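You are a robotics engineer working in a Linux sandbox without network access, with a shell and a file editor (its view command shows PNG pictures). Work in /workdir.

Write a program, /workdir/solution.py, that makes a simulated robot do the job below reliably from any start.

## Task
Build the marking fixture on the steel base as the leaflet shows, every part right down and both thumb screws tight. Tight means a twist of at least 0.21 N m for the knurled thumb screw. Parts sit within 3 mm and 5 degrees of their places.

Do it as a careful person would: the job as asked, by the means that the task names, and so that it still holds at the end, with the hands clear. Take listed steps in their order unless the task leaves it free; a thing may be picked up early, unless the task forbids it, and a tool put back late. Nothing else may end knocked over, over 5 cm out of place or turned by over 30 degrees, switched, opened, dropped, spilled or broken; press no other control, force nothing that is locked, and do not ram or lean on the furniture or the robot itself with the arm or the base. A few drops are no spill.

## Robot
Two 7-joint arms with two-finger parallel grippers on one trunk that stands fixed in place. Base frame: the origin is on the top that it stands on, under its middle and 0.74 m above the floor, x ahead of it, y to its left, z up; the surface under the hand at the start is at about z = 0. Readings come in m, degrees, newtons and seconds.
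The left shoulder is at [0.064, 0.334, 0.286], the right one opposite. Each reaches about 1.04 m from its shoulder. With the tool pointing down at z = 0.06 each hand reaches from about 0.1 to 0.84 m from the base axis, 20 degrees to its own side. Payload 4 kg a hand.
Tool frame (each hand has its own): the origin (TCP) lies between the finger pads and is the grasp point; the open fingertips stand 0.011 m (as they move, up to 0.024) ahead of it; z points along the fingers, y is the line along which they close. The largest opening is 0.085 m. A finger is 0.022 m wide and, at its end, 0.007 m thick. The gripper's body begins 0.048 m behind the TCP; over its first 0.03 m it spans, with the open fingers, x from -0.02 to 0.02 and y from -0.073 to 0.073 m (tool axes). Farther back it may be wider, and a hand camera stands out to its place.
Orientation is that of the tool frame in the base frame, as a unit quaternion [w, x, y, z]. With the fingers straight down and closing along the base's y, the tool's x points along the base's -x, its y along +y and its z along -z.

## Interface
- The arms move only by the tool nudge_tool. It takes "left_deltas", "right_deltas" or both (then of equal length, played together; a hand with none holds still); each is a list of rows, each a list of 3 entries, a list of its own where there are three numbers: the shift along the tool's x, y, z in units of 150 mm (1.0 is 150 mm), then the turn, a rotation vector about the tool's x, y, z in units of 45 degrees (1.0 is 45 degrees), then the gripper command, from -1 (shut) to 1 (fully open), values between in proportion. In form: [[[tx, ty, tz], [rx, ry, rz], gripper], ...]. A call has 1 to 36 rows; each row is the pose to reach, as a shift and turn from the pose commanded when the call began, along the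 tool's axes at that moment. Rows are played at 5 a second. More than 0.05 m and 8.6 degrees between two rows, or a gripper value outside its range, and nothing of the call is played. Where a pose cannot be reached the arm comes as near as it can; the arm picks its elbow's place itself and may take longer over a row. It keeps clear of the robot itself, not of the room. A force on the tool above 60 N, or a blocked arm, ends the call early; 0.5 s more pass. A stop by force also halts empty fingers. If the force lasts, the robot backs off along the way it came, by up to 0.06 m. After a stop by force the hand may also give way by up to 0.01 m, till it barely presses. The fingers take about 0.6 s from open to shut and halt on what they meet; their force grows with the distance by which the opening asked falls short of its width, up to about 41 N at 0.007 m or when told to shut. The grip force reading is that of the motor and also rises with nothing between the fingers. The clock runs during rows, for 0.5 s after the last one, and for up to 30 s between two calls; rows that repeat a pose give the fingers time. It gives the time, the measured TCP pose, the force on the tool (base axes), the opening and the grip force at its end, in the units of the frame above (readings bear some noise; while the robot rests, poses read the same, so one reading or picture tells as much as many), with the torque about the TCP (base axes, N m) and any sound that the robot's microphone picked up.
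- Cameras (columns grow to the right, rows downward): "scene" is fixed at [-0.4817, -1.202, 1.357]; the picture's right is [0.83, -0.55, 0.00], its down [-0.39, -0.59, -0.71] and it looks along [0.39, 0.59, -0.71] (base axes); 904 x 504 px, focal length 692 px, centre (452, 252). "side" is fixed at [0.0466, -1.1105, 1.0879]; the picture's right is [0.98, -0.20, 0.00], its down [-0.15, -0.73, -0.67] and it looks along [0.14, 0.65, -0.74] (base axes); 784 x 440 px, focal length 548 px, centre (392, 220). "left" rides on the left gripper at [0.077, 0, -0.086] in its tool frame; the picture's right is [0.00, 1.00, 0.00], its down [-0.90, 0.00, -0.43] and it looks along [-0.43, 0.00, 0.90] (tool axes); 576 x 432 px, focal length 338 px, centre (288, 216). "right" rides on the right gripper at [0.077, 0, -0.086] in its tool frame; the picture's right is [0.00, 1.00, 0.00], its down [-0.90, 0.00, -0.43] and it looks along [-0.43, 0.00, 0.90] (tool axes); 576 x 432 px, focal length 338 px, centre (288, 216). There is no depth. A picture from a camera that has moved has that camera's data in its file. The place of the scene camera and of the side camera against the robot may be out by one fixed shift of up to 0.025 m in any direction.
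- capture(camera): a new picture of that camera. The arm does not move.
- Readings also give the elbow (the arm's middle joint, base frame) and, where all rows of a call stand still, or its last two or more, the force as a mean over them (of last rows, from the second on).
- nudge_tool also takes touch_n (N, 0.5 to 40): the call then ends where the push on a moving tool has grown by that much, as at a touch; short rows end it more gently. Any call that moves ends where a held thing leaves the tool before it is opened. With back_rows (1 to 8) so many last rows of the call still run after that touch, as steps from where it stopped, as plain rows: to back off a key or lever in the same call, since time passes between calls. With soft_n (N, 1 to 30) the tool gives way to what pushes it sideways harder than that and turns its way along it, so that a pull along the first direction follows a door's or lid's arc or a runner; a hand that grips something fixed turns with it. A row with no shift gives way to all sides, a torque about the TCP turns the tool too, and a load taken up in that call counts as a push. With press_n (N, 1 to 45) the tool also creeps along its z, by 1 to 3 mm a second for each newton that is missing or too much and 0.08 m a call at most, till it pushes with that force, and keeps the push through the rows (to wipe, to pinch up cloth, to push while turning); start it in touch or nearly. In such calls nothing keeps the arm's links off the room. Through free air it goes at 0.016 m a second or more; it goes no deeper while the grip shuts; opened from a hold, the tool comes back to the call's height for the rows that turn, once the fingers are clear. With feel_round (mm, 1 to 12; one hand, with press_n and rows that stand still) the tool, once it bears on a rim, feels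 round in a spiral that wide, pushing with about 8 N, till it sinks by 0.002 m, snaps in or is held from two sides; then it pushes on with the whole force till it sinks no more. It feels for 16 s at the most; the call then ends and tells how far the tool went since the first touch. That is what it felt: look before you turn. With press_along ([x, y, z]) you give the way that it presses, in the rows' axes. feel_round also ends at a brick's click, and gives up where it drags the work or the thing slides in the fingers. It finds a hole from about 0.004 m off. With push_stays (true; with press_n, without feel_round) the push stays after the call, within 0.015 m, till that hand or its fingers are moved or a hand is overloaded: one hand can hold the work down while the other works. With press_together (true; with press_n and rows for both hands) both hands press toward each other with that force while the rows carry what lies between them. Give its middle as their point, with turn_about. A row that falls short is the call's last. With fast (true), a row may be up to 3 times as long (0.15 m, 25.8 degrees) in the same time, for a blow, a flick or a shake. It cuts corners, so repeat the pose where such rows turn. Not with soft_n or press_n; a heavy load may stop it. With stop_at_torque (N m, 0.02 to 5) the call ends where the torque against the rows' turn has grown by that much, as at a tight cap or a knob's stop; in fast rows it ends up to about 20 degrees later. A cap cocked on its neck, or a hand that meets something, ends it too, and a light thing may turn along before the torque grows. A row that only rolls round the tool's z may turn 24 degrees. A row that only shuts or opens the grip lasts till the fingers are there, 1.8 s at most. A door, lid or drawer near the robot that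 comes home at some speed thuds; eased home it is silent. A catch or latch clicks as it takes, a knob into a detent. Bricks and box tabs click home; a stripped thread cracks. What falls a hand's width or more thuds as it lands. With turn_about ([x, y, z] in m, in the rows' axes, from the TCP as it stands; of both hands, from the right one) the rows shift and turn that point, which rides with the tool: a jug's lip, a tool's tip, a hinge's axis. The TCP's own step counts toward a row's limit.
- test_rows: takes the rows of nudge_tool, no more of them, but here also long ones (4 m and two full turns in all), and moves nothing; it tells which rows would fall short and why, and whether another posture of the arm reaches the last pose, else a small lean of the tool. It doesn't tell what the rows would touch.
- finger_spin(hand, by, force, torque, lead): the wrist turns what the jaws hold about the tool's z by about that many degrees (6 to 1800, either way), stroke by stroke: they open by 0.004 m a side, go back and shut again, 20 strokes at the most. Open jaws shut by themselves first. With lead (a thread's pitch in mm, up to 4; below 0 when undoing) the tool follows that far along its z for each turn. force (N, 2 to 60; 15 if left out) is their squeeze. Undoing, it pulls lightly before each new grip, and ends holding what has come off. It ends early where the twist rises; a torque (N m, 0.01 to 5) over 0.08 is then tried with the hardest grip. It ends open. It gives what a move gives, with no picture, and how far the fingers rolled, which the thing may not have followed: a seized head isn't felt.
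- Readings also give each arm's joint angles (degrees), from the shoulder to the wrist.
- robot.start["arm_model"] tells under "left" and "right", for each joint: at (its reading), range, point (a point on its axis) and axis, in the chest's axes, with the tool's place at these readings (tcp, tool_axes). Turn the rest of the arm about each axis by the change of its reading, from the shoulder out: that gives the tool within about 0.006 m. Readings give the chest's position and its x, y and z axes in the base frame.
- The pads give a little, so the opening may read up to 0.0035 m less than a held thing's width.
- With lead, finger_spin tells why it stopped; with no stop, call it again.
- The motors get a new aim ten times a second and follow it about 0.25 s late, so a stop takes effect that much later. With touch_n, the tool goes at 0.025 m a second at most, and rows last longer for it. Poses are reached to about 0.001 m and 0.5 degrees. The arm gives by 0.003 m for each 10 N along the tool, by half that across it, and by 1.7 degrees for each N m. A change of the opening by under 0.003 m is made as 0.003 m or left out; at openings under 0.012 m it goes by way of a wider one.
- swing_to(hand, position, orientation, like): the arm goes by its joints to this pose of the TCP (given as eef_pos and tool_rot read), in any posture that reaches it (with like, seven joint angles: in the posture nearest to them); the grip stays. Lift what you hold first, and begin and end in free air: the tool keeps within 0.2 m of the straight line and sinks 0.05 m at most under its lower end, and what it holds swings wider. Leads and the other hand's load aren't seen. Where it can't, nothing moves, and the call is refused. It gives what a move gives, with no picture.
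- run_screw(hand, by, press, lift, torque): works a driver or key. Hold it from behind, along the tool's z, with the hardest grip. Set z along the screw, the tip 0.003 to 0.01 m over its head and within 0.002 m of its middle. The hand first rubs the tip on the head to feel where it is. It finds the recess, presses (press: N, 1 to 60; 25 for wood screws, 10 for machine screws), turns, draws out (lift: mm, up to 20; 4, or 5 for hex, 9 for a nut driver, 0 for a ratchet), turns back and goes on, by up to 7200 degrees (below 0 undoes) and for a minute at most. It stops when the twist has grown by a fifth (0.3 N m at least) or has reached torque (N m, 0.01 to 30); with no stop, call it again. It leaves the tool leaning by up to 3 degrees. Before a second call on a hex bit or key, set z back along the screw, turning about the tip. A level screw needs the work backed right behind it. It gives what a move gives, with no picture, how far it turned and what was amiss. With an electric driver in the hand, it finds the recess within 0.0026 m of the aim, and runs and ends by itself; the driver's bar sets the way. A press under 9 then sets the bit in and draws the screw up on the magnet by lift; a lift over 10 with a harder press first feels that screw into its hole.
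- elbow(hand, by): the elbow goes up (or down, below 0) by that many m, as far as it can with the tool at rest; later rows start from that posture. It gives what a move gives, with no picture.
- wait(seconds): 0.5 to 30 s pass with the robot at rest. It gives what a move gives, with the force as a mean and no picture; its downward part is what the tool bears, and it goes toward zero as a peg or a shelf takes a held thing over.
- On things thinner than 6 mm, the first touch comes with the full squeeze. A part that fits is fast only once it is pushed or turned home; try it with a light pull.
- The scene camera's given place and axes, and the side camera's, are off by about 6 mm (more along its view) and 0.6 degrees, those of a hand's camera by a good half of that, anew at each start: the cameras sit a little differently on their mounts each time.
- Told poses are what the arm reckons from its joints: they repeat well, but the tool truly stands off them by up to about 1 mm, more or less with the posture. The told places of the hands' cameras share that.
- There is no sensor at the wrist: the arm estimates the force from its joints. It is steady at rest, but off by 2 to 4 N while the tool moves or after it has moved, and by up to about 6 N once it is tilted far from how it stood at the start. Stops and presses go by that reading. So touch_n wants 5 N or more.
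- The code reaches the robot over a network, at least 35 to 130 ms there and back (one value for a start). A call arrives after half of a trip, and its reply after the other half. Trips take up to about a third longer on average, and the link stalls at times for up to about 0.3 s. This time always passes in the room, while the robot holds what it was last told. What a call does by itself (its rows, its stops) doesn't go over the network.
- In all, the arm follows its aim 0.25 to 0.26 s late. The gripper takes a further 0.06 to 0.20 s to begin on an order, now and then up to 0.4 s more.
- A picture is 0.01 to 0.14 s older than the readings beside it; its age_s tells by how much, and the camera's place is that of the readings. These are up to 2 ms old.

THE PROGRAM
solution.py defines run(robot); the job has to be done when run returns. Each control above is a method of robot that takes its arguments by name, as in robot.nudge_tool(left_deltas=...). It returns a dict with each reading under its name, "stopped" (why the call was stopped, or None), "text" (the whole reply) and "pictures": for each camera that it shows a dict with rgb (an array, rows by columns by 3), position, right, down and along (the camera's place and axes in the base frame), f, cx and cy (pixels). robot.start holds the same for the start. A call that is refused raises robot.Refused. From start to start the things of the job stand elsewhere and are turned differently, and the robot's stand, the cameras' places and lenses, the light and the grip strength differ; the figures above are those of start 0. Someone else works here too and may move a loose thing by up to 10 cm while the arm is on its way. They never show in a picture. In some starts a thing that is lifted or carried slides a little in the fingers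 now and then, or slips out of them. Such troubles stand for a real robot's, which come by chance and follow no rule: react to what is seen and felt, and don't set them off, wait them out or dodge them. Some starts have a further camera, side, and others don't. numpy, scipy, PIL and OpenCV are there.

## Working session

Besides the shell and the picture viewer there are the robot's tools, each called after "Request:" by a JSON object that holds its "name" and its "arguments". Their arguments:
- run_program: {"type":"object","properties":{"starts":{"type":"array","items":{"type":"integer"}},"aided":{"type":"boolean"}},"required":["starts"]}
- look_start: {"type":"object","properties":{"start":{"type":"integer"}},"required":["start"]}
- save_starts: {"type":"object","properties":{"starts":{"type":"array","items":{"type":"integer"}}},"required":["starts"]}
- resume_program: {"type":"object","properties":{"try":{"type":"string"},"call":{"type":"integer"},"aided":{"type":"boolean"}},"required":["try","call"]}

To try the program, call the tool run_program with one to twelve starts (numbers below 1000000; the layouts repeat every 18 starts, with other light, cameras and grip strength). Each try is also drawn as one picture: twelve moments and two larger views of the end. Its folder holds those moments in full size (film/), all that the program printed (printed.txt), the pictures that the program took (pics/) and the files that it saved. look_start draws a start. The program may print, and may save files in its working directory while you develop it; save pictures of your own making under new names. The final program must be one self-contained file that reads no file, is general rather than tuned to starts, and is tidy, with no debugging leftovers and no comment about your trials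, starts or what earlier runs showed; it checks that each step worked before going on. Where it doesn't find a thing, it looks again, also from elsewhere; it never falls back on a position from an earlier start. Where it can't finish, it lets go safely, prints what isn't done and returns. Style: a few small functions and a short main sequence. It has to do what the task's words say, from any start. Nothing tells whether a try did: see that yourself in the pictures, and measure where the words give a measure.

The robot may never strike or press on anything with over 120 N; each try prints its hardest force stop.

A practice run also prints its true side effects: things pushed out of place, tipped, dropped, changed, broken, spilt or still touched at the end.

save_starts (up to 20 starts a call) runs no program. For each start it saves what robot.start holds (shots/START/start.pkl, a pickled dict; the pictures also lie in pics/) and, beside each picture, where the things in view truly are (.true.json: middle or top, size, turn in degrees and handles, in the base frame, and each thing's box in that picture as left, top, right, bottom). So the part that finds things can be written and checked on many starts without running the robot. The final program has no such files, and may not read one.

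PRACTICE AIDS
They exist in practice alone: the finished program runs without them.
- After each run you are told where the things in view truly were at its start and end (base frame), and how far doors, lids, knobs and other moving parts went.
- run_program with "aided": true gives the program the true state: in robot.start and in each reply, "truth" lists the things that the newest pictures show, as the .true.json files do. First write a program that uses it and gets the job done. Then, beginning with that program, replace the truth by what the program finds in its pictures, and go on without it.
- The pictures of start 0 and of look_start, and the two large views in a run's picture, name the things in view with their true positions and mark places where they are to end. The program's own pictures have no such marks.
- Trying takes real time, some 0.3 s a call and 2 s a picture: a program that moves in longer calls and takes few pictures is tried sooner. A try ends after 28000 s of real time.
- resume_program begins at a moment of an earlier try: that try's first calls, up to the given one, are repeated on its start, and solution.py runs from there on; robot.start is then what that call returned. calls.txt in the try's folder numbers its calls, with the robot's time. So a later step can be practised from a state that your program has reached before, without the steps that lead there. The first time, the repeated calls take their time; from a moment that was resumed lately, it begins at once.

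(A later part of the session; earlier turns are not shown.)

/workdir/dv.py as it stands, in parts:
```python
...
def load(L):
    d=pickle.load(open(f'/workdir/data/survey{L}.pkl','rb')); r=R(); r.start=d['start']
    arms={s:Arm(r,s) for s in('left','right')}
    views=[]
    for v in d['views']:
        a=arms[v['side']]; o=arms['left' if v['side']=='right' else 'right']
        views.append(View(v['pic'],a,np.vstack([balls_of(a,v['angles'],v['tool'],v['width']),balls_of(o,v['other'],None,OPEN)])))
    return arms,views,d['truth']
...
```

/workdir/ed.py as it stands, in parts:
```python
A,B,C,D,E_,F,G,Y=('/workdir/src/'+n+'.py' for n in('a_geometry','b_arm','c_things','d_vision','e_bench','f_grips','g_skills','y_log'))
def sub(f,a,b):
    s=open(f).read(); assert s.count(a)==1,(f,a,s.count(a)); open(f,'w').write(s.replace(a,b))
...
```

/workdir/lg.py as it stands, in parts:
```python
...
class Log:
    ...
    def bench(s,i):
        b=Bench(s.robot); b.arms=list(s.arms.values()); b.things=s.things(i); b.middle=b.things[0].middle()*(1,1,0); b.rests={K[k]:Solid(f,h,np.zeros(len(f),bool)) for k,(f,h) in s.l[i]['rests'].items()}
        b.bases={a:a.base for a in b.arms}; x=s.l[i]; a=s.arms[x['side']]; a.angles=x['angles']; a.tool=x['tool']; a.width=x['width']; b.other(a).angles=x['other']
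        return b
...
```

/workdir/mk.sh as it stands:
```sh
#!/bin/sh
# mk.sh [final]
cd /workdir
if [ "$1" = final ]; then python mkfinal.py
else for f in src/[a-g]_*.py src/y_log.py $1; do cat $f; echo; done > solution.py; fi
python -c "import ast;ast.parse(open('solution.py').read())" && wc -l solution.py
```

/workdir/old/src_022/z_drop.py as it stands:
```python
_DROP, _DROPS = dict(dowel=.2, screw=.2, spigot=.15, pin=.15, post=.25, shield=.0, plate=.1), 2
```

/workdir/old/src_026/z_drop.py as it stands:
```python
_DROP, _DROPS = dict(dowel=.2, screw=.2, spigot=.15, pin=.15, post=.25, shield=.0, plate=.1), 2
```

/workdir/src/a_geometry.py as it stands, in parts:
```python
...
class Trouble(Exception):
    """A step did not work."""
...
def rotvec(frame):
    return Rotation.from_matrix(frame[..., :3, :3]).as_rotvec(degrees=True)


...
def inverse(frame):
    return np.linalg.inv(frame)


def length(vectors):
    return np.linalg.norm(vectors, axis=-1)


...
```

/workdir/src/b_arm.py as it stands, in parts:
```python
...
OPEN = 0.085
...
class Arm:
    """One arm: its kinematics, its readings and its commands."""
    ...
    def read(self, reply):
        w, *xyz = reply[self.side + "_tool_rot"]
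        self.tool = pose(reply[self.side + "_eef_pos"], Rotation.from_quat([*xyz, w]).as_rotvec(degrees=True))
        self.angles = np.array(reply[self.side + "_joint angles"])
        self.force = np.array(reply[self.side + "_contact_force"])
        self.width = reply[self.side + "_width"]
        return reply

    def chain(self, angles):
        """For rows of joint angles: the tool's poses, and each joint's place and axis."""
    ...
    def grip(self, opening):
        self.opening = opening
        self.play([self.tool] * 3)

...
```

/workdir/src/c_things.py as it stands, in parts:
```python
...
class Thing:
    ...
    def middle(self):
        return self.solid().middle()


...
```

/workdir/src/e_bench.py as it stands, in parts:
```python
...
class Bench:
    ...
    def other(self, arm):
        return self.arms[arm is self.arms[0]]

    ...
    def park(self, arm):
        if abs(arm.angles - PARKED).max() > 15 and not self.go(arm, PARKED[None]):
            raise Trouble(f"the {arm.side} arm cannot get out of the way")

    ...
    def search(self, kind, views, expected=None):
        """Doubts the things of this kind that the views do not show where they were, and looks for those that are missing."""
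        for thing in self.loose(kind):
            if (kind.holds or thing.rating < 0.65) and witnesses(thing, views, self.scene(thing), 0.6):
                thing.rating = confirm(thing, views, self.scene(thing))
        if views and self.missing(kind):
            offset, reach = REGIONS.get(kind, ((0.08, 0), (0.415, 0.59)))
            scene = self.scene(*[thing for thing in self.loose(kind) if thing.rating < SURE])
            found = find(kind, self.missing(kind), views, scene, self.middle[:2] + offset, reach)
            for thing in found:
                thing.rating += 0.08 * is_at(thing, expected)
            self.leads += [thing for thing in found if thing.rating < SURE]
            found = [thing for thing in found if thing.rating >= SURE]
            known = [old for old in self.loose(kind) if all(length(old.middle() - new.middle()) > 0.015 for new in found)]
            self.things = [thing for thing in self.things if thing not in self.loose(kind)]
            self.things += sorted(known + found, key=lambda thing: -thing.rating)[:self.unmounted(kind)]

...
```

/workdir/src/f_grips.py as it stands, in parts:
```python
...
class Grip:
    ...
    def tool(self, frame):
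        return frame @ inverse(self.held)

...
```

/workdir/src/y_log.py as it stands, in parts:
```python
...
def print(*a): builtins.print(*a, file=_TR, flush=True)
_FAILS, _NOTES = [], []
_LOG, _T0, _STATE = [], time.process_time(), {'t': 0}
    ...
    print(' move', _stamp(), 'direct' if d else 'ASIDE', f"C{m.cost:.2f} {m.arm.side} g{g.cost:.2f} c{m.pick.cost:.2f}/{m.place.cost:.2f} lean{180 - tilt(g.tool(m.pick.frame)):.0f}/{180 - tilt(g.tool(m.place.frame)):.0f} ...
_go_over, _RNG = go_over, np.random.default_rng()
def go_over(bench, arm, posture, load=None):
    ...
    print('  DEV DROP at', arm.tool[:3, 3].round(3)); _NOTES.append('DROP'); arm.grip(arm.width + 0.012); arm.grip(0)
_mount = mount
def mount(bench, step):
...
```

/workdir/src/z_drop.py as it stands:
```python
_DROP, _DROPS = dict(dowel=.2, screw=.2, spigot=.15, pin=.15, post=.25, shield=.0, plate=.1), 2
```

Request:
{"name": "run_program", "arguments": {"starts": [65,66,67,68,69,70,71,72,73,74,75,76], "aided": true}}

```text
start 65: the program ran to its end; ended at 1940 s after 627 calls; force stops 0; side effects: none; picture: runs/038_start65/film.png
truly, at the start (base frame, m): blue nest plate middle [0.338, 0.167, 0.017], turned 2.0 degrees; dowel pin middle [0.142, -0.341, 0.015], turned -116.0 degrees; grooved post middle [0.404, -0.479, 0.046], turned -109.0 degrees; dowel pin middle [0.431, -0.251, 0.015], turned 126.0 degrees; grooved post middle [0.384, -0.536, 0.046], turned 71.0 degrees; round spigot middle [0.04, 0.199, 0.011], turned -144.0 degrees; brass stop pin middle [0.102, 0.26, 0.019], turned -59.0 degrees; round spigot middle [0.561, 0.252, 0.011], turned -158.0 degrees; brass stop pin middle [0.362, 0.349, 0.019], turned 167.0 degrees; round spigot middle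 [0.375, 0.03, 0.011], turned -168.0 degrees; brass stop pin middle [0.35, 0.407, 0.019], turned -114.0 degrees; orange beam shield middle [0.301, -0.333, 0.049], turned -92.0 degrees; knurled thumb screw middle [0.471, -0.336, 0.014], turned 167.0 degrees; knurled thumb screw middle [0.486, -0.469, 0.014], turned 170.0 degrees; plate rest middle [0.338, 0.167, 0.006], turned -88.0 degrees; spigot block middle [0.327, 0.277, 0.008], turned -90.0 degrees
truly, at the end (base frame, m): blue nest plate middle [0.214, -0.105, 0.023], turned -90.0 degrees; dowel pin middle [0.2, 0.003, 0.018], turned -78.0 degrees; grooved post middle [0.287, -0.225, 0.046], turned 90.0 degrees; dowel pin middle [0.2, -0.213, 0.018], turned 146.0 degrees; grooved post middle [0.287, 0.015, 0.046], turned -90.0 degrees; round spigot middle [0.214, -0.105, 0.029], turned 23.0 degrees; brass stop pin middle [0.234, -0.064, 0.037], turned -9.0 degrees; round spigot middle [0.214, -0.175, 0.029], turned 115.0 degrees; brass stop pin middle [0.234, -0.134, 0.037], turned -134.0 degrees; round spigot middle [0.214, -0.035, 0.029], turned -53.0 degrees; brass stop pin middle [0.233, -0.204, 0.037], turned -136.0 degrees; orange beam shield middle [0.286, -0.106, 0.073], turned 180.0 degrees; knurled thumb screw middle [0.214, -0.24, 0.032], turned 170.0 degrees; knurled thumb screw middle [0.214, 0.03, 0.032], turned 118.0 degrees
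END [t1940 v120 cpu127] [] ['aside screw', 'aside screw']

start 66: the program ran to its end; ended at 2058 s after 643 calls; force stops 0; side effects: none; picture: runs/038_start66/film.png
truly, at the start (base frame, m): blue nest plate middle [0.401, 0.193, 0.017], turned 2.0 degrees; dowel pin middle [0.442, -0.208, 0.015], turned 1.0 degrees; grooved post middle [0.352, -0.394, 0.046], turned -84.0 degrees; dowel pin middle [0.158, -0.123, 0.015], turned -83.0 degrees; grooved post middle [0.359, -0.454, 0.046], turned 96.0 degrees; round spigot middle [0.312, 0.392, 0.012], turned 147.0 degrees; brass stop pin middle [0.134, 0.076, 0.019], turned -71.0 degrees; round spigot middle [0.164, 0.384, 0.011], turned -47.0 degrees; brass stop pin middle [0.578, 0.35, 0.019], turned -51.0 degrees; round spigot middle [0.395, 0.474, 0.011], turned -159.0 degrees; brass stop pin middle [0.46, 0.039, 0.019], turned 47.0 degrees; orange beam shield middle [0.265, -0.286, 0.049], turned -80.0 degrees; knurled thumb screw middle [0.478, -0.428, 0.014], turned 99.0 degrees; knurled thumb screw middle [0.545, -0.449, 0.014], turned 150.0 degrees; fixture leaflet middle [0.631, -0.103, 0.133], turned -94.0 degrees; plate rest middle [0.401, 0.193, 0.006], turned -88.0 degrees
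truly, at the end (base frame, m): blue nest plate middle [0.264, -0.055, 0.023], turned -90.0 degrees; dowel pin middle [0.25, 0.053, 0.018], turned 168.0 degrees; grooved post middle [0.337, -0.175, 0.046], turned 90.0 degrees; dowel pin middle [0.25, -0.163, 0.018], turned 56.0 degrees; grooved post middle [0.337, 0.065, 0.046], turned -90.0 degrees; round spigot middle [0.264, -0.055, 0.029], turned -166.0 degrees; brass stop pin middle [0.284, -0.085, 0.037], turned -130.0 degrees; round spigot middle [0.264, 0.014, 0.029], turned -60.0 degrees; brass stop pin middle [0.283, -0.154, 0.037], turned 10.0 degrees; round spigot middle [0.264, -0.125, 0.029], turned 3.0 degrees; brass stop pin middle [0.284, -0.014, 0.037], turned -25.0 degrees; orange beam shield middle [0.337, -0.055, 0.073], turned -180.0 degrees; knurled thumb screw middle [0.264, -0.19, 0.032], turned 171.0 degrees; knurled thumb screw middle [0.264, 0.08, 0.032], turned -163.0 degrees
END [t2058 v132 cpu156] [] ['aside screw']

start 67: the program ran to its end; ended at 1993 s after 614 calls; force stops 0; side effects: none; picture: runs/038_start67/film.png
truly, at the start (base frame, m): blue nest plate middle [0.353, 0.345, 0.017], turned 0.0 degrees; dowel pin middle [0.401, -0.37, 0.015], turned 56.0 degrees; grooved post middle [0.473, -0.231, 0.046], turned -95.0 degrees; dowel pin middle [0.207, -0.361, 0.015], turned 142.0 degrees; grooved post middle [0.468, -0.291, 0.046], turned 85.0 degrees; round spigot middle [0.112, 0.515, 0.011], turned 31.0 degrees; brass stop pin middle [0.363, 0.215, 0.019], turned -37.0 degrees; round spigot middle [0.558, 0.447, 0.011], turned -160.0 degrees; brass stop pin middle [0.339, 0.403, 0.019], turned 33.0 degrees; round spigot middle [0.427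, 0.182, 0.011], turned 154.0 degrees; brass stop pin middle [0.486, 0.225, 0.019], turned 156.0 degrees; orange beam shield middle [0.355, -0.134, 0.049], turned -83.0 degrees; knurled thumb screw middle [0.073, -0.172, 0.014], turned -68.0 degrees; knurled thumb screw middle [0.236, -0.3, 0.014], turned 121.0 degrees; plate rest middle [0.353, 0.345, 0.006], turned -90.0 degrees; spigot block middle [0.327, 0.478, 0.008], turned -90.0 degrees
truly, at the end (base frame, m): blue nest plate middle [0.214, 0.095, 0.023], turned -90.0 degrees; dowel pin middle [0.2, 0.203, 0.018], turned 56.0 degrees; grooved post middle [0.287, -0.025, 0.046], turned 90.0 degrees; dowel pin middle [0.2, -0.013, 0.018], turned -146.0 degrees; grooved post middle [0.287, 0.215, 0.046], turned -90.0 degrees; round spigot middle [0.213, 0.025, 0.029], turned 167.0 degrees; brass stop pin middle [0.234, 0.136, 0.037], turned -171.0 degrees; round spigot middle [0.214, 0.095, 0.029], turned -55.0 degrees; brass stop pin middle [0.233, -0.004, 0.037], turned 21.0 degrees; round spigot middle [0.215, 0.165, 0.029], turned 145.0 degrees; brass stop pin middle [0.234, 0.066, 0.037], turned 175.0 degrees; orange beam shield middle [0.287, 0.096, 0.073], turned 0.0 degrees; knurled thumb screw middle [0.214, -0.04, 0.032], turned 53.0 degrees; knurled thumb screw middle [0.214, 0.23, 0.032], turned 63.0 degrees
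END [t1993 v123 cpu165] [] ['aside screw']

start 68: the program ran to its end; ended at 2025 s after 645 calls; force stops 0; side effects: none; picture: runs/038_start68/film.png
truly, at the start (base frame, m): blue nest plate middle [0.403, 0.307, 0.017], turned 0.0 degrees; dowel pin middle [0.41, -0.394, 0.015], turned -39.0 degrees; grooved post middle [0.455, -0.274, 0.046], turned -90.0 degrees; dowel pin middle [0.176, -0.167, 0.015], turned -128.0 degrees; grooved post middle [0.455, -0.334, 0.046], turned 90.0 degrees; round spigot middle [0.46, 0.137, 0.011], turned 93.0 degrees; brass stop pin middle [0.235, 0.359, 0.006], turned 117.0 degrees; round spigot middle [0.189, 0.49, 0.011], turned -109.0 degrees; brass stop pin middle [0.548, 0.502, 0.019], turned -123.0 degrees; round spigot middle [0.384, 0.226, 0.011], turned -114.0 degrees; brass stop pin middle [0.642, 0.319, 0.019], turned -46.0 degrees; orange beam shield middle [0.339, -0.193, 0.049], turned -88.0 degrees; knurled thumb screw middle [0.57, -0.351, 0.014], turned 52.0 degrees; knurled thumb screw middle [0.282, -0.42, 0.014], turned 30.0 degrees; fixture leaflet middle [0.68, -0.025, 0.133], turned -90.0 degrees; plate rest middle [0.403, 0.307, 0.006], turned -90.0 degrees
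truly, at the end (base frame, m): blue nest plate middle [0.264, 0.045, 0.023], turned -90.0 degrees; dowel pin middle [0.25, 0.153, 0.018], turned 12.0 degrees; grooved post middle [0.337, -0.075, 0.046], turned 90.0 degrees; dowel pin middle [0.25, -0.063, 0.018], turned 146.0 degrees; grooved post middle [0.337, 0.165, 0.046], turned -90.0 degrees; round spigot middle [0.264, 0.045, 0.029], turned 106.0 degrees; brass stop pin middle [0.283, 0.016, 0.037], turned 10.0 degrees; round spigot middle [0.264, -0.025, 0.029], turned 110.0 degrees; brass stop pin middle [0.283, -0.054, 0.037], turned 132.0 degrees; round spigot middle [0.264, 0.115, 0.029], turned 102.0 degrees; brass stop pin middle [0.284, 0.086, 0.037], turned 134.0 degrees; orange beam shield middle [0.337, 0.044, 0.073], turned 0.0 degrees; knurled thumb screw middle [0.264, 0.18, 0.032], turned 20.0 degrees; knurled thumb screw middle [0.264, -0.09, 0.032], turned 129.0 degrees
END [t2025 v127 cpu153] [] ['aside screw', 'aside pin', 'aside pin']

start 69: the program ran to its end; ended at 1965 s after 606 calls; force stops 0; side effects: none; picture: runs/038_start69/film.png
truly, at the start (base frame, m): blue nest plate middle [0.311, 0.349, 0.017], turned 2.0 degrees; dowel pin middle [0.546, -0.197, 0.015], turned 121.0 degrees; grooved post middle [0.393, -0.221, 0.046], turned -80.0 degrees; dowel pin middle [0.399, 0.042, 0.015], turned 91.0 degrees; grooved post middle [0.403, -0.28, 0.046], turned 100.0 degrees; round spigot middle [0.219, 0.598, 0.011], turned 33.0 degrees; brass stop pin middle [0.464, 0.286, 0.019], turned 173.0 degrees; round spigot middle [0.35, 0.618, 0.011], turned 10.0 degrees; brass stop pin middle [0.502, 0.247, 0.019], turned 94.0 degrees; round spigot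 middle [0.399, 0.155, 0.011], turned -138.0 degrees; brass stop pin middle [0.535, 0.491, 0.019], turned -44.0 degrees; orange beam shield middle [0.338, -0.14, 0.049], turned -92.0 degrees; knurled thumb screw middle [0.314, -0.235, 0.024], turned -80.0 degrees; knurled thumb screw middle [0.449, -0.393, 0.014], turned 57.0 degrees; spigot block middle [0.327, 0.477, 0.008], turned -90.0 degrees; fixture leaflet middle [0.63, 0.048, 0.133], turned -90.0 degrees
truly, at the end (base frame, m): blue nest plate middle [0.213, 0.094, 0.023], turned -90.0 degrees; dowel pin middle [0.2, 0.203, 0.018], turned 34.0 degrees; grooved post middle [0.287, -0.025, 0.046], turned 90.0 degrees; dowel pin middle [0.2, -0.013, 0.018], turned 146.0 degrees; grooved post middle [0.287, 0.215, 0.046], turned -90.0 degrees; round spigot middle [0.214, 0.094, 0.029], turned -19.0 degrees; brass stop pin middle [0.233, 0.065, 0.037], turned -126.0 degrees; round spigot middle [0.214, 0.024, 0.029], turned 113.0 degrees; brass stop pin middle [0.233, 0.135, 0.037], turned -41.0 degrees; round spigot middle [0.213, 0.164, 0.029], turned 169.0 degrees; brass stop pin middle [0.233, -0.005, 0.037], turned -138.0 degrees; orange beam shield middle [0.287, 0.096, 0.073], turned 180.0 degrees; knurled thumb screw middle [0.214, -0.04, 0.032], turned -58.0 degrees; knurled thumb screw middle [0.214, 0.23, 0.032], turned -153.0 degrees
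truly, parts that move: brown mailer left inner wall turns from 90 (shut) to 0 (open) degrees: 0 at the start, 0 to 0 on the way, 0 at the end
END [t1965 v122 cpu153] [] []

start 70: the program ran to its end; ended at 2029 s after 622 calls; force stops 0; side effects: none; picture: runs/038_start70/film.png
truly, at the start (base frame, m): blue nest plate middle [0.273, 0.255, 0.017], turned -3.0 degrees; grooved post middle [0.41, -0.333, 0.046], turned -93.0 degrees; dowel pin middle [0.397, -0.447, 0.015], turned -18.0 degrees; grooved post middle [0.407, -0.393, 0.046], turned 87.0 degrees; round spigot middle [0.182, 0.474, 0.011], turned -137.0 degrees; brass stop pin middle [0.248, 0.504, 0.019], turned 7.0 degrees; round spigot middle [0.465, 0.524, 0.011], turned 39.0 degrees; brass stop pin middle [0.39, 0.189, 0.019], turned -148.0 degrees; round spigot middle [0.399, 0.052, 0.011], turned -172.0 degrees; brass stop pin middle [0.42, 0.463, 0.019], turned 144.0 degrees; orange beam shield middle [0.267, -0.226, 0.049], turned -91.0 degrees; knurled thumb screw middle [0.511, -0.4, 0.014], turned -180.0 degrees; knurled thumb screw middle [0.478, -0.482, 0.014], turned -30.0 degrees; fixture leaflet middle [0.595, 0.038, 0.133], turned -88.0 degrees; screw block middle [0.329, -0.359, 0.008], turned -93.0 degrees; shield rest middle [0.267, -0.226, 0.01], turned -91.0 degrees
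truly, at the end (base frame, m): blue nest plate middle [0.214, -0.005, 0.023], turned -90.0 degrees; dowel pin middle [0.2, -0.113, 0.018], turned 125.0 degrees; grooved post middle [0.287, -0.125, 0.046], turned 90.0 degrees; dowel pin middle [0.2, 0.103, 0.018], turned 11.0 degrees; grooved post middle [0.287, 0.115, 0.046], turned -90.0 degrees; round spigot middle [0.214, -0.004, 0.029], turned 65.0 degrees; brass stop pin middle [0.234, -0.103, 0.037], turned -68.0 degrees; round spigot middle [0.214, -0.074, 0.029], turned 23.0 degrees; brass stop pin middle [0.234, 0.036, 0.037], turned 137.0 degrees; round spigot middle [0.214, 0.066, 0.029], turned 95.0 degrees; brass stop pin middle [0.234, -0.033, 0.037], turned -49.0 degrees; orange beam shield middle [0.287, -0.005, 0.073], turned 0.0 degrees; knurled thumb screw middle [0.214, 0.13, 0.032], turned 11.0 degrees; knurled thumb screw middle [0.214, -0.14, 0.032], turned 104.0 degrees
END [t2029 v121 cpu120] [] ['aside screw', 'aside screw']

start 71: the program ran to its end; ended at 1926 s after 615 calls; force stops 0; side effects: none; picture: runs/038_start71/film.png
truly, at the start (base frame, m): blue nest plate middle [0.398, 0.297, 0.017], turned 5.0 degrees; dowel pin middle [0.218, -0.369, 0.015], turned 79.0 degrees; grooved post middle [0.413, -0.281, 0.046], turned -57.0 degrees; dowel pin middle [0.125, -0.181, 0.015], turned 51.0 degrees; grooved post middle [0.446, -0.331, 0.046], turned 123.0 degrees; round spigot middle [0.207, 0.538, 0.011], turned 134.0 degrees; brass stop pin middle [0.391, 0.203, 0.019], turned 75.0 degrees; round spigot middle [0.59, 0.485, 0.011], turned 157.0 degrees; brass stop pin middle [0.3, 0.514, 0.019], turned 12.0 degrees; round spigot middle [0.18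, 0.305, 0.011], turned 38.0 degrees; brass stop pin middle [0.511, 0.448, 0.019], turned -126.0 degrees; orange beam shield middle [0.341, -0.182, 0.049], turned -90.0 degrees; knurled thumb screw middle [0.346, -0.325, 0.024], turned -57.0 degrees; knurled thumb screw middle [0.373, -0.421, 0.017], turned -43.0 degrees; fixture leaflet middle [0.603, -0.037, 0.133], turned -87.0 degrees; plate rest middle [0.398, 0.297, 0.006], turned -85.0 degrees
truly, at the end (base frame, m): blue nest plate middle [0.264, 0.044, 0.023], turned -90.0 degrees; dowel pin middle [0.25, -0.063, 0.018], turned -161.0 degrees; grooved post middle [0.337, -0.075, 0.046], turned 90.0 degrees; grooved post middle [0.337, 0.165, 0.046], turned -90.0 degrees; round spigot middle [0.263, -0.025, 0.029], turned -161.0 degrees; brass stop pin middle [0.284, 0.085, 0.037], turned -60.0 degrees; round spigot middle [0.264, 0.045, 0.029], turned -148.0 degrees; brass stop pin middle [0.283, -0.055, 0.037], turned -63.0 degrees; round spigot middle [0.264, 0.114, 0.029], turned -42.0 degrees; brass stop pin middle [0.284, 0.015, 0.037], turned -156.0 degrees; orange beam shield middle [0.337, 0.046, 0.073], turned 180.0 degrees; knurled thumb screw middle [0.264, -0.09, 0.032], turned -34.0 degrees; knurled thumb screw middle [0.264, 0.18, 0.032], turned 48.0 degrees
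END [t1926 v122 cpu145] [] ['aside screw']

start 72: the program ran to its end; ended at 2183 s after 659 calls; force stops 0; side effects: none; picture: runs/038_start72/film.png
truly, at the start (base frame, m): blue nest plate middle [0.277, 0.09, 0.017], turned 0.0 degrees; dowel pin middle [0.377, -0.485, 0.015], turned 65.0 degrees; grooved post middle [0.326, -0.48, 0.046], turned -97.0 degrees; dowel pin middle [0.411, -0.445, 0.015], turned 156.0 degrees; grooved post middle [0.319, -0.54, 0.046], turned 83.0 degrees; round spigot middle [0.525, 0.17, 0.011], turned 135.0 degrees; brass stop pin middle [0.233, 0.045, 0.016], turned 46.0 degrees; round spigot middle [0.025, 0.191, 0.011], turned 48.0 degrees; brass stop pin middle [0.396, 0.002, 0.019], turned -173.0 degrees; round spigot middle [0.226, 0.387, 0.011], turned 27.0 degrees; brass stop pin middle [0.057, 0.067, 0.019], turned 24.0 degrees; orange beam shield middle [0.272, -0.391, 0.049], turned -90.0 degrees; knurled thumb screw middle [0.445, -0.578, 0.014], turned -154.0 degrees; knurled thumb screw middle [0.223, -0.646, 0.014], turned 79.0 degrees; fixture leaflet middle [0.598, -0.145, 0.133], turned -90.0 degrees; shield rest middle [0.272, -0.391, 0.01], turned -90.0 degrees
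truly, at the end (base frame, m): blue nest plate middle [0.164, -0.155, 0.023], turned -90.0 degrees; dowel pin middle [0.15, -0.047, 0.018], turned 166.0 degrees; grooved post middle [0.237, -0.275, 0.046], turned 90.0 degrees; dowel pin middle [0.15, -0.263, 0.018], turned -103.0 degrees; grooved post middle [0.237, -0.035, 0.046], turned -90.0 degrees; round spigot middle [0.164, -0.084, 0.029], turned 79.0 degrees; brass stop pin middle [0.184, -0.114, 0.037], turned -76.0 degrees; round spigot middle [0.163, -0.155, 0.029], turned 162.0 degrees; brass stop pin middle [0.184, -0.183, 0.037], turned -127.0 degrees; round spigot middle [0.164, -0.225, 0.029], turned 168.0 degrees; brass stop pin middle [0.184, -0.253, 0.037], turned -21.0 degrees; orange beam shield middle [0.237, -0.154, 0.073], turned 0.0 degrees; knurled thumb screw middle [0.164, -0.29, 0.032], turned 88.0 degrees; knurled thumb screw middle [0.164, -0.02, 0.032], turned 98.0 degrees
END [t2183 v123 cpu202] [] ['aside spigot', 'aside pin']

start 73: the program ran to its end; ended at 2097 s after 657 calls; force stops 0; side effects: none; picture: runs/038_start73/film.png
truly, at the start (base frame, m): blue nest plate middle [0.387, 0.286, 0.017], turned -7.0 degrees; dowel pin middle [0.371, 0.003, 0.015], turned -62.0 degrees; grooved post middle [0.457, -0.28, 0.046], turned -90.0 degrees; dowel pin middle [0.212, -0.336, 0.015], turned 106.0 degrees; grooved post middle [0.457, -0.34, 0.046], turned 90.0 degrees; round spigot middle [0.647, 0.35, 0.011], turned -96.0 degrees; brass stop pin middle [0.424, 0.116, 0.019], turned 39.0 degrees; round spigot middle [0.345, 0.566, 0.011], turned -120.0 degrees; brass stop pin middle [0.461, 0.081, 0.019], turned 128.0 degrees; round spigot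 middle [0.191, 0.41, 0.011], turned -142.0 degrees; brass stop pin middle [0.43, 0.359, 0.019], turned -79.0 degrees; orange beam shield middle [0.291, -0.186, 0.049], turned -88.0 degrees; knurled thumb screw middle [0.534, -0.357, 0.014], turned -155.0 degrees; knurled thumb screw middle [0.281, -0.439, 0.014], turned 145.0 degrees; plate rest middle [0.387, 0.286, 0.006], turned -97.0 degrees; fixture leaflet middle [0.624, -0.02, 0.133], turned -83.0 degrees
truly, at the end (base frame, m): blue nest plate middle [0.263, 0.045, 0.023], turned -90.0 degrees; dowel pin middle [0.25, 0.153, 0.018], turned -146.0 degrees; grooved post middle [0.337, -0.075, 0.046], turned 90.0 degrees; dowel pin middle [0.25, -0.063, 0.018], turned 79.0 degrees; grooved post middle [0.337, 0.165, 0.046], turned -90.0 degrees; round spigot middle [0.263, 0.115, 0.029], turned -160.0 degrees; brass stop pin middle [0.283, 0.016, 0.037], turned 24.0 degrees; round spigot middle [0.263, -0.025, 0.029], turned -3.0 degrees; brass stop pin middle [0.284, 0.086, 0.037], turned 116.0 degrees; round spigot middle [0.263, 0.045, 0.029], turned 145.0 degrees; brass stop pin middle [0.283, -0.054, 0.037], turned 54.0 degrees; orange beam shield middle [0.337, 0.046, 0.073], turned 0.0 degrees; knurled thumb screw middle [0.264, -0.09, 0.032], turned 53.0 degrees; knurled thumb screw middle [0.264, 0.18, 0.032], turned 37.0 degrees
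END [t2097 v132 cpu186] [] ['aside screw', 'aside screw', 'drag']

start 74: the program ran to its end; ended at 2536 s after 851 calls; force stops 0; side effects: none; picture: runs/038_start74/film.png
truly, at the start (base frame, m): blue nest plate middle [0.356, 0.194, 0.017], turned 1.0 degrees; dowel pin middle [0.157, -0.427, 0.015], turned -147.0 degrees; grooved post middle [0.447, -0.38, 0.046], turned -88.0 degrees; dowel pin middle [0.564, -0.376, 0.015], turned 50.0 degrees; grooved post middle [0.45, -0.44, 0.046], turned 92.0 degrees; round spigot middle [0.433, 0.485, 0.011], turned -94.0 degrees; brass stop pin middle [0.565, 0.336, 0.019], turned -91.0 degrees; round spigot middle [0.105, 0.179, 0.011], turned 86.0 degrees; brass stop pin middle [0.491, 0.133, 0.019], turned -96.0 degrees; round spigot middle [0.193, 0.44, 0.011], turned 61.0 degrees; brass stop pin middle [0.097, 0.081, 0.019], turned -141.0 degrees; orange beam shield middle [0.359, -0.288, 0.049], turned -79.0 degrees; knurled thumb screw middle [0.244, -0.42, 0.014], turned 66.0 degrees; knurled thumb screw middle [0.263, -0.538, 0.014], turned 107.0 degrees; fixture leaflet middle [0.62, -0.118, 0.133], turned -83.0 degrees; spigot block middle [0.377, 0.327, 0.008], turned -90.0 degrees
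truly, at the end (base frame, m): blue nest plate middle [0.264, -0.055, 0.023], turned -90.0 degrees; dowel pin middle [0.25, 0.053, 0.018], turned 100.0 degrees; grooved post middle [0.337, -0.175, 0.046], turned 90.0 degrees; dowel pin middle [0.25, -0.163, 0.018], turned -124.0 degrees; grooved post middle [0.337, 0.065, 0.046], turned -90.0 degrees; round spigot middle [0.264, -0.125, 0.029], turned 16.0 degrees; brass stop pin middle [0.284, -0.154, 0.037], turned -55.0 degrees; round spigot middle [0.264, -0.055, 0.029], turned 166.0 degrees; brass stop pin middle [0.284, -0.084, 0.037], turned 175.0 degrees; round spigot middle [0.264, 0.015, 0.029], turned 51.0 degrees; brass stop pin middle [0.284, -0.014, 0.037], turned -49.0 degrees; orange beam shield middle [0.337, -0.056, 0.073], turned 0.0 degrees; knurled thumb screw middle [0.264, -0.19, 0.032], turned 83.0 degrees; knurled thumb screw middle [0.264, 0.08, 0.032], turned 25.0 degrees
END [t2536 v169 cpu192] [] ['aside screw', 'aside pin', 'aside pin', 'aside pin', 'aside pin']

start 75: the program ran to its end; ended at 2272 s after 719 calls; force stops 0; side effects: none; picture: runs/038_start75/film.png
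truly, at the start (base frame, m): blue nest plate middle [0.379, 0.252, 0.017], turned 1.0 degrees; dowel pin middle [0.423, -0.116, 0.015], turned 51.0 degrees; grooved post middle [0.393, -0.375, 0.046], turned -95.0 degrees; dowel pin middle [0.417, -0.197, 0.015], turned -95.0 degrees; grooved post middle [0.388, -0.435, 0.046], turned 85.0 degrees; round spigot middle [0.183, 0.477, 0.011], turned -123.0 degrees; brass stop pin middle [0.41, 0.082, 0.019], turned -139.0 degrees; round spigot middle [0.573, 0.361, 0.011], turned 173.0 degrees; brass stop pin middle [0.12, 0.16, 0.019], turned -77.0 degrees; round spigot middle [0.309, 0.513, 0.011], turned -95.0 degrees; orange beam shield middle [0.283, -0.234, 0.049], turned -108.0 degrees; knurled thumb screw middle [0.313, -0.368, 0.024], turned -95.0 degrees; knurled thumb screw middle [0.475, -0.356, 0.014], turned 68.0 degrees; plate rest middle [0.379, 0.252, 0.006], turned -89.0 degrees; spigot block middle [0.377, 0.377, 0.008], turned -90.0 degrees; fixture leaflet middle [0.622, -0.081, 0.133], turned -93.0 degrees
truly, at the end (base frame, m): blue nest plate middle [0.264, -0.005, 0.023], turned -90.0 degrees; dowel pin middle [0.25, -0.113, 0.018], turned -10.0 degrees; grooved post middle [0.337, 0.115, 0.046], turned -90.0 degrees; dowel pin middle [0.25, 0.103, 0.018], turned 102.0 degrees; grooved post middle [0.337, -0.125, 0.046], turned 90.0 degrees; round spigot middle [0.264, -0.005, 0.029], turned 44.0 degrees; brass stop pin middle [0.284, 0.036, 0.037], turned 116.0 degrees; round spigot middle [0.264, 0.065, 0.029], turned -75.0 degrees; brass stop pin middle [0.284, -0.034, 0.037], turned -143.0 degrees; round spigot middle [0.264, -0.075, 0.029], turned 97.0 degrees; brass stop pin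 middle [0.284, -0.104, 0.037], turned -82.0 degrees; orange beam shield middle [0.337, -0.004, 0.073], turned 0.0 degrees; knurled thumb screw middle [0.264, -0.14, 0.032], turned 93.0 degrees; knurled thumb screw middle [0.264, 0.13, 0.032], turned 55.0 degrees
END [t2272 v138 cpu160] [] ['aside pin', 'aside pin', 'aside post']

start 76: the program ran to its end; ended at 1723 s after 565 calls; force stops 0; side effects: none; picture: runs/038_start76/film.png
truly, at the start (base frame, m): blue nest plate middle [0.376, 0.185, 0.017], turned 1.0 degrees; dowel pin middle [0.554, -0.177, 0.015], turned 77.0 degrees; grooved post middle [0.461, -0.376, 0.046], turned -96.0 degrees; dowel pin middle [0.214, -0.415, 0.015], turned 57.0 degrees; grooved post middle [0.456, -0.436, 0.046], turned 84.0 degrees; round spigot middle [0.551, 0.375, 0.011], turned -74.0 degrees; brass stop pin middle [0.29, 0.46, 0.019], turned 88.0 degrees; round spigot middle [0.617, 0.236, 0.011], turned 90.0 degrees; brass stop pin middle [0.444, -0.146, 0.019], turned 46.0 degrees; round spigot middle [0.551, -0.054, 0.011], turned 32.0 degrees; brass stop pin middle [0.307, 0.406, 0.019], turned 168.0 degrees; orange beam shield middle [0.416, -0.274, 0.049], turned -84.0 degrees; knurled thumb screw middle [0.382, -0.368, 0.024], turned -96.0 degrees; knurled thumb screw middle [0.402, -0.522, 0.014], turned 3.0 degrees; shield rest middle [0.416, -0.274, 0.01], turned -84.0 degrees; plate rest middle [0.376, 0.185, 0.006], turned -89.0 degrees
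truly, at the end (base frame, m): blue nest plate middle [0.264, -0.055, 0.023], turned -90.0 degrees; dowel pin middle [0.25, -0.163, 0.018], turned -169.0 degrees; grooved post middle [0.337, -0.175, 0.046], turned 90.0 degrees; dowel pin middle [0.25, 0.053, 0.018], turned -173.0 degrees; grooved post middle [0.337, 0.065, 0.046], turned -90.0 degrees; round spigot middle [0.263, -0.125, 0.029], turned 158.0 degrees; brass stop pin middle [0.284, -0.154, 0.037], turned 29.0 degrees; round spigot middle [0.264, -0.055, 0.029], turned 3.0 degrees; brass stop pin middle [0.284, -0.014, 0.037], turned 166.0 degrees; round spigot middle [0.264, 0.014, 0.029], turned 51.0 degrees; brass stop pin middle [0.284, -0.084, 0.037], turned -113.0 degrees; orange beam shield middle [0.337, -0.056, 0.073], turned 0.0 degrees; knurled thumb screw middle [0.264, -0.19, 0.032], turned 150.0 degrees; knurled thumb screw middle [0.264, 0.08, 0.032], turned -113.0 degrees
END [t1723 v112 cpu122] [] []
```

```bash
cd /workdir && grep -A8 "STEP dowel" runs/038_start71/trace.txt | grep -E "done|STEP|seated"; for s in 65 66 67 68 69 70 71 72 73 74 75 76; do echo "== $s"; grep -E "LOST|NOT SEATED|DRAG|PASS|STOP|SOUND|REFUSED|NOWAY|CANNOT|POSTURE|^[a-z]+ ?[a-z]*:" runs/038_start$s/trace.txt | grep -v "rose to the torque\|STOP set_down\|STOP spin" | cut -c1-170; done
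```

```text
STEP dowel (-42, 108) [t169 v22 cpu44]
  seated 2 0.79 0 [-2.2  1.  -0.8]
 done err [ 1.4 -0.3  0.4] true t0 y47.0
STEP dowel (-42, -108) [t299 v28 cpu52]
== 65
== 66
   STOP travel stopped (right hand): the held thing left the tool; the commanded pose is now the measured one
   SOUND ['heard: thud']
dowel: stopped (right hand): the held thing left the tool; the commanded pose is now the measured one
  LOST at [0.256 0.048 0.115] from [ 0.443 -0.208  0.   ] 0.0
  NOT SEATED
thumb screw: the thumb screw is not where it was
== 67
== 68
== 69
   REFUSED True [ 46.  33.  -9.  95.  10.  51. 136.] [  0. -30.   0.  55.   0.  95.   0.]
thumb screw: the thumb screw is not where it was
== 70
   STOP travel stopped (right hand): the held thing left the tool; the commanded pose is now the measured one
dowel: stopped (right hand): the held thing left the tool; the commanded pose is now the measured one
  LOST at [0.2   0.103 0.115] from [ 0.397 -0.447 -0.   ] 0.0
== 71
   NOWAY [0.131] [ 11.  58.   6.  36. -32.  86. 117.] [[  0. -30.   0.  55.   0.  95.   0.]]
dowel: the left arm cannot get out of the way
== 72
   REFUSED True [-90.  51. -20.  80.  -6.  91. 150.] [ 48.  41.  -1.  95. -22.  84. -23.]
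== 73
brass pin: there is no room for the hand at the brass pin
== 74
   REFUSED True [ 43.  25.  -4. 102.  -4.  63.  14.] [  0. -30.   0.  55.   0.  95.   0.]
   STOP rise stopped in row 6 (right hand): the held thing left the tool; the commanded pose is now the measured one
   SOUND ['heard: thud']
thumb screw: the thumb screw is not in the hand
  LOST at [ 0.563 -0.504  0.129] from [ 0.562 -0.504  0.014] 0.0
   STOP rise stopped in row 4 (left hand): the held thing left the tool; the commanded pose is now the measured one
brass pin: the brass pin is not in the hand
  LOST at [0.564 0.334 0.062] from [ 0.564  0.334 -0.   ] 0.0
   STOP travel stopped (left hand): the held thing left the tool; the commanded pose is now the measured one
   SOUND ['heard: thud']
   POSTURE [  4.  29.  -1. 102.  31.  33.  11.] [ 10.  33.  -8. 104.  52.  40.  79.]
brass pin: stopped (left hand): the held thing left the tool; the commanded pose is now the measured one
  LOST at [0.626 0.358 0.159] from [0.601 0.323 0.038] 0.0
== 75
   REFUSED True [-38.  37. -15.  99. -24.  62. -78.] [ 39.  47.  11. 100. -67.  78. 149.]
   STOP rise stopped in row 5 (right hand): the held thing left the tool; the commanded pose is now the measured one
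brass pin: the brass pin is not in the hand
  LOST at [0.12  0.159 0.077] from [ 0.12  0.16 -0.  ] 0.0
   STOP travel stopped (right hand): the held thing left the tool; the commanded pose is now the measured one
   SOUND ['heard: thud']
   POSTURE [ 37.  26.  16.  95. -11.  61.  -2.] [ 77.  37.  33.  81. -21.  68.  49.]
grooved post: stopped (right hand): the held thing left the tool; the commanded pose is now the measured one
  LOST at [ 0.46  -0.108  0.129] from [ 0.387 -0.434  0.004] 0.0
== 76
```

```bash
cd /workdir && sed -n '/STEP dowel (-42, -108)/,/STEP nest/p' runs/038_start71/trace.txt | cut -c1-200; echo ======; sed -n '/STEP brass pin (-8, 41)/,/STEP grooved post (45, 120)/p' runs/038_start73/trace.txt | cut -c1-200; echo ======; sed -n '/STEP thumb screw (-28, 135)/,/STEP spigot/p' runs/038_start66/trace.txt | cut -c1-200
```

```text
STEP dowel (-42, -108) [t299 v28 cpu52]
 update [t343 v31 cpu58] 3 new [] doubt ['screw [734  65  17] t43 h-40 r0.05']
 lead dowel [ 215 -370   15] t0 h0 r0.53
   NOWAY [0.131] [ 11.  58.   6.  36. -32.  86. 117.] [[  0. -30.   0.  55.   0.  95.   0.]]
dowel: the left arm cannot get out of the way
 lead dowel [ 215 -370   15] t0 h0 r0.53
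 update [t372 v34 cpu63] 3 new ['screw [ 373 -424   16] t98 h57 r0.72', 'dowel [ 217 -369   15] t0 h0 r0.89']
 update [t403 v37 cpu65] 3 new ['dowel [ 217 -368   15] t180 h180 r0.90']
 part dowel [ 217 -368   15] t180 h180 r0.90 err [-0.7  1.   0. ] true t0 y79.0
 move [t403 v37 cpu75] direct C1.36 left g0.87 c0.40/0.09 lean5/5
  hover 0.6 [-1.   0.2  0. ]
  press {'feel_round': 4} [ 2.1 -2.  -0.4] [-0.2 -1.2 -0.4] ank and bears again, or is held from two sides
  seated 2 0.76 0 [-0.2  1.1 -0.7]
 done err [-0.9 -0.3  0.2] true t0 y-175.0
STEP nest plate (-28, 0) [t469 v40 cpu75]
======
STEP brass pin (-8, 41) [t1469 v87 cpu134]
 update [t1491 v90 cpu137] 3 new ['pin [461  80  19] t0 h0 r0.77'] doubt ['pin [459  81  36] t0 h0 r0.36']
 part pin [461  80  19] t0 h0 r0.77 err [-0.  -1.4 -0. ] true t0 y128.0
brass pin: there is no room for the hand at the brass pin
 lead pin [459  81  36] t0 h0 r0.36
 update [t1538 v93 cpu155] 3 new []
 lead pin [430 360  19] t0 h-0 r0.45
 update [t1566 v96 cpu157] 3 new ['pin [430 358  19] t0 h0 r0.74']
 update [t1592 v99 cpu159] 3 new ['pin [461  80  19] t0 h-0 r0.84']
 part pin [461  80  19] t0 h-0 r0.84 err [ 0.1 -0.9 -0. ] true t0 y128.0
 move [t1592 v99 cpu164] direct C0.72 left g0.60 c0.03/0.09 lean5/5
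  hover 0.65 [ 0.3  0.1 -0.1]
  press {'feel_round': 4} [-0.5  2.1 -2.3] [  4.9 -10.    6.8] 
  seated 2 0.68 0 [-0.3 -0.5 -0.3]
 done err [ 0.1 -0.2  0.1] true t0 y116.0
STEP brass pin (-8, -29) [t1653 v102 cpu165]
 update [t1687 v105 cpu166] 3 new ['pin [424 115  19] t0 h-0 r0.79']
 part pin [424 115  19] t0 h-0 r0.79 err [ 0.2 -0.8 -0. ] true t0 y39.0
 move [t1687 v105 cpu172] direct C0.70 left g0.60 c0.03/0.07 lean5/5
  hover 0.79 [-0.7  0.1 -0.1]
  press {'feel_round': 4} [-1.2  1.1 -0.5] [ 0.3 -1.9  0.1] ank and bears again, or is held from two sides
  seated 2 0.57 0 [-0.4  0.6  0.5]
 done err [ 1.  -0.2  0.2] true t0 y24.0
STEP brass pin (-8, -99) [t1741 v108 cpu173]
 update [t1765 v111 cpu175] 3 new ['pin [429 358  19] t0 h0 r0.72']
 part pin [429 358  19] t0 h0 r0.72 err [-0.6 -0.7 -0. ] true t0 y-79.0
 move [t1765 v111 cpu176] direct C0.77 left g0.71 c0.00/0.06 lean0/0
  hover 0.74 [ 0.5 -0.1 -0.1]
  press {'feel_round': 4} [-1.6  2.9 -1.1] [ 0.9 -1.  -0.2] ank and bears again, or is held from two sides
  seated 2 0.65 0 [-0.5  0.6  0.5]
 done err [ 1.  -0.2  0.4] true t0 y54.0
STEP grooved post (45, 120) [t1821 v114 cpu177]
======
STEP thumb screw (-28, 135) [t588 v53 cpu75]
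 update [t621 v56 cpu77] 3 new ['screw [ 545 -449   14] t90 h60 r0.81']
 part screw [ 545 -449   14] t90 h60 r0.81 err [ 0.  -0.3 -0.4] true t90 y150.0
 move [t621 v56 cpu80] ASIDE C0.80 right g0.73 c0.02/0.04 lean0/0
  hover 0.04 [ 0.5 -0.1 -0. ]
thumb screw: the thumb screw is not where it was
 update [t659 v60 cpu86] 3 new ['screw [ 552 -554   10] t70 h127 r0.67']
 update [t700 v63 cpu93] 3 new ['screw [ 552 -553   10] t71 h123 r0.73']
 part screw [ 552 -553   10] t71 h123 r0.73 err [ 0.9  0.9 -0.2] true t70 y115.0
 move [t700 v63 cpu93] direct C1.45 right g0.74 c0.21/0.50 lean26/45
  hover 0.77 [ 0.5 -1.6  0.1]
  press {'feel_round': 4} [ 1.2  1.  -3.1] [-3.9 -0.7 -3. ] ank and bears again, or is held from two sides
  seated 2 0.82 0 [ 1.   0.9 -0.3]
 done err [-1.6 -0.   0.5] true t0 y114.0
  hover 0.66 [ 2.4 -1.3 -0.2]
  spun left [263.8  80.1  66.3] ['fingers rolled: 890.0', 'strokes: 6']
   STOP run the twist at the wrist rose to the torque asked for
  spun left [264.1  79.8  63.8] ['fingers rolled: 810.0', 'strokes: 7', 'stopped: the twist at the wrist rose to the torque asked for']
  seated 2 0.81 0 [ 2.5 -0.5 -1.1]
STEP thumb screw (-28, -135) [t934 v69 cpu94]
 update [t963 v72 cpu97] 3 new ['screw [ 478 -428   14] t90 h9 r0.75']
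 part screw [ 478 -428   14] t90 h9 r0.75 err [-0.4  0.1 -0.4] true t90 y99.0
 move [t963 v72 cpu97] direct C1.65 right g0.74 c0.48/0.43 lean45/45
  hover 0.84 [ 1.   0.7 -0. ]
  press {'feel_round': 4} [-1.  -1.5 -2.4] [ 1.1 -3.6  5.1] 
  seated 2 0.83 0 [-1.4  0.7  0.2]
 done err [ 1.1 -0.   0.4] true t0 y91.0
  hover 0.79 [-0.2 -0.9 -0.2]
  spun left [ 263.5 -190.7   65.7] ['fingers rolled: 920.0', 'strokes: 6']
   STOP run the twist at the wrist rose to the torque asked for
  spun left [ 263.6 -190.2   63.2] ['fingers rolled: 810.0', 'strokes: 7', 'stopped: the twist at the wrist rose to the torque asked for']
  seated 2 0.88 0 [-0.3 -0.8 -0.8]
STEP spigot (-28, 70) [t1206 v78 cpu98]
```

```bash
cd /workdir && cat ed.py && python - <<'EOF'
from ed import *
sub(E_, "if all(length(old.middle() - new.middle()) > 0.015 for new in found)]", "if all(length((old.middle() - new.middle())[:2]) > 0.015 for new in found)]")
s = open(Y).read()
a = s.index("_go_over, _RNG"); b = s.index("_mount = mount")
s = s[:a] + '''_go_over, _swing, _RNG = go_over, Arm.swing, np.random.default_rng()
def go_over(bench, arm, posture, load=None):
    k = load and load.kind.name.split()[-1]
    drop = load and _RNG.random() < _DROP.get(k, 0) and sum(n.startswith('DROP') for n in _NOTES) < _DROPS and 'DROP ' + k not in _NOTES
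    _STATE['kind'] = k
    if drop and _RNG.random() < 0.2: _let_fall(arm); return
    bench.park(bench.other(arm))
    _STATE['throw'] = drop
    try: _go_over(bench, arm, posture, load)
    finally: drop, _STATE['throw'] = _STATE['throw'], False
    if drop: _let_fall(arm)
def swing(self, angles, may_split=True):
    if _STATE.get('throw') and _RNG.random() < 0.85:
        _STATE['throw'] = False
        f = _RNG.uniform(0.05, 1); far = abs(angles - self.angles).max()
        a, b = (self.angles + (angles - self.angles) * np.clip(f + d / far, 0, 1) for d in (-12, 12))
        _swing(self, a)
        tools = self.chain(np.linspace(self.angles, b, 8))[0][1:]; g = [-1] * 2 + [min(1, 2 * (self.width + 0.025) / OPEN - 1)] * 5
        steps = inverse(self.tool) @ tools
        try: self.read(self.robot.nudge_tool(**{self.side + "_deltas": [[(s[:3, 3] / 0.15).tolist(), (rotvec(s) / 45).tolist(), k] for s, k in zip(steps, g)]}))
        except self.robot.Refused as e: print('  dev refused', e)
        _let_fall(self); raise Trouble('dev drop')
    return _swing(self, angles, may_split)
Arm.swing = swing
def _let_fall(arm):
    print('  DEV DROP at', arm.tool[:3, 3].round(3)); _NOTES.append('DROP ' + _STATE['kind']); arm.grip(min(OPEN, arm.width + 0.012)); arm.grip(0)
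''' + s[b:]
open(Y, 'w').write(s)
open('/workdir/src/z_drop.py', 'w').write("_DROP, _DROPS = dict(dowel=.3, screw=.3, spigot=.2, pin=.2, post=.3, shield=.9, plate=.6), 7\n_LIMIT = 6000\n")
EOF
./mk.sh src/z_drop.py
```

```text
A,B,C,D,E_,F,G,Y=('/workdir/src/'+n+'.py' for n in('a_geometry','b_arm','c_things','d_vision','e_bench','f_grips','g_skills','y_log'))
def sub(f,a,b):
    s=open(f).read(); assert s.count(a)==1,(f,a,s.count(a)); open(f,'w').write(s.replace(a,b))
def between(f,a,b,new):
    s=open(f).read(); i=s.index(a); j=s.index(b,i) if b else len(s); open(f,'w').write(s[:i]+new+s[j:])
1671 solution.py
```

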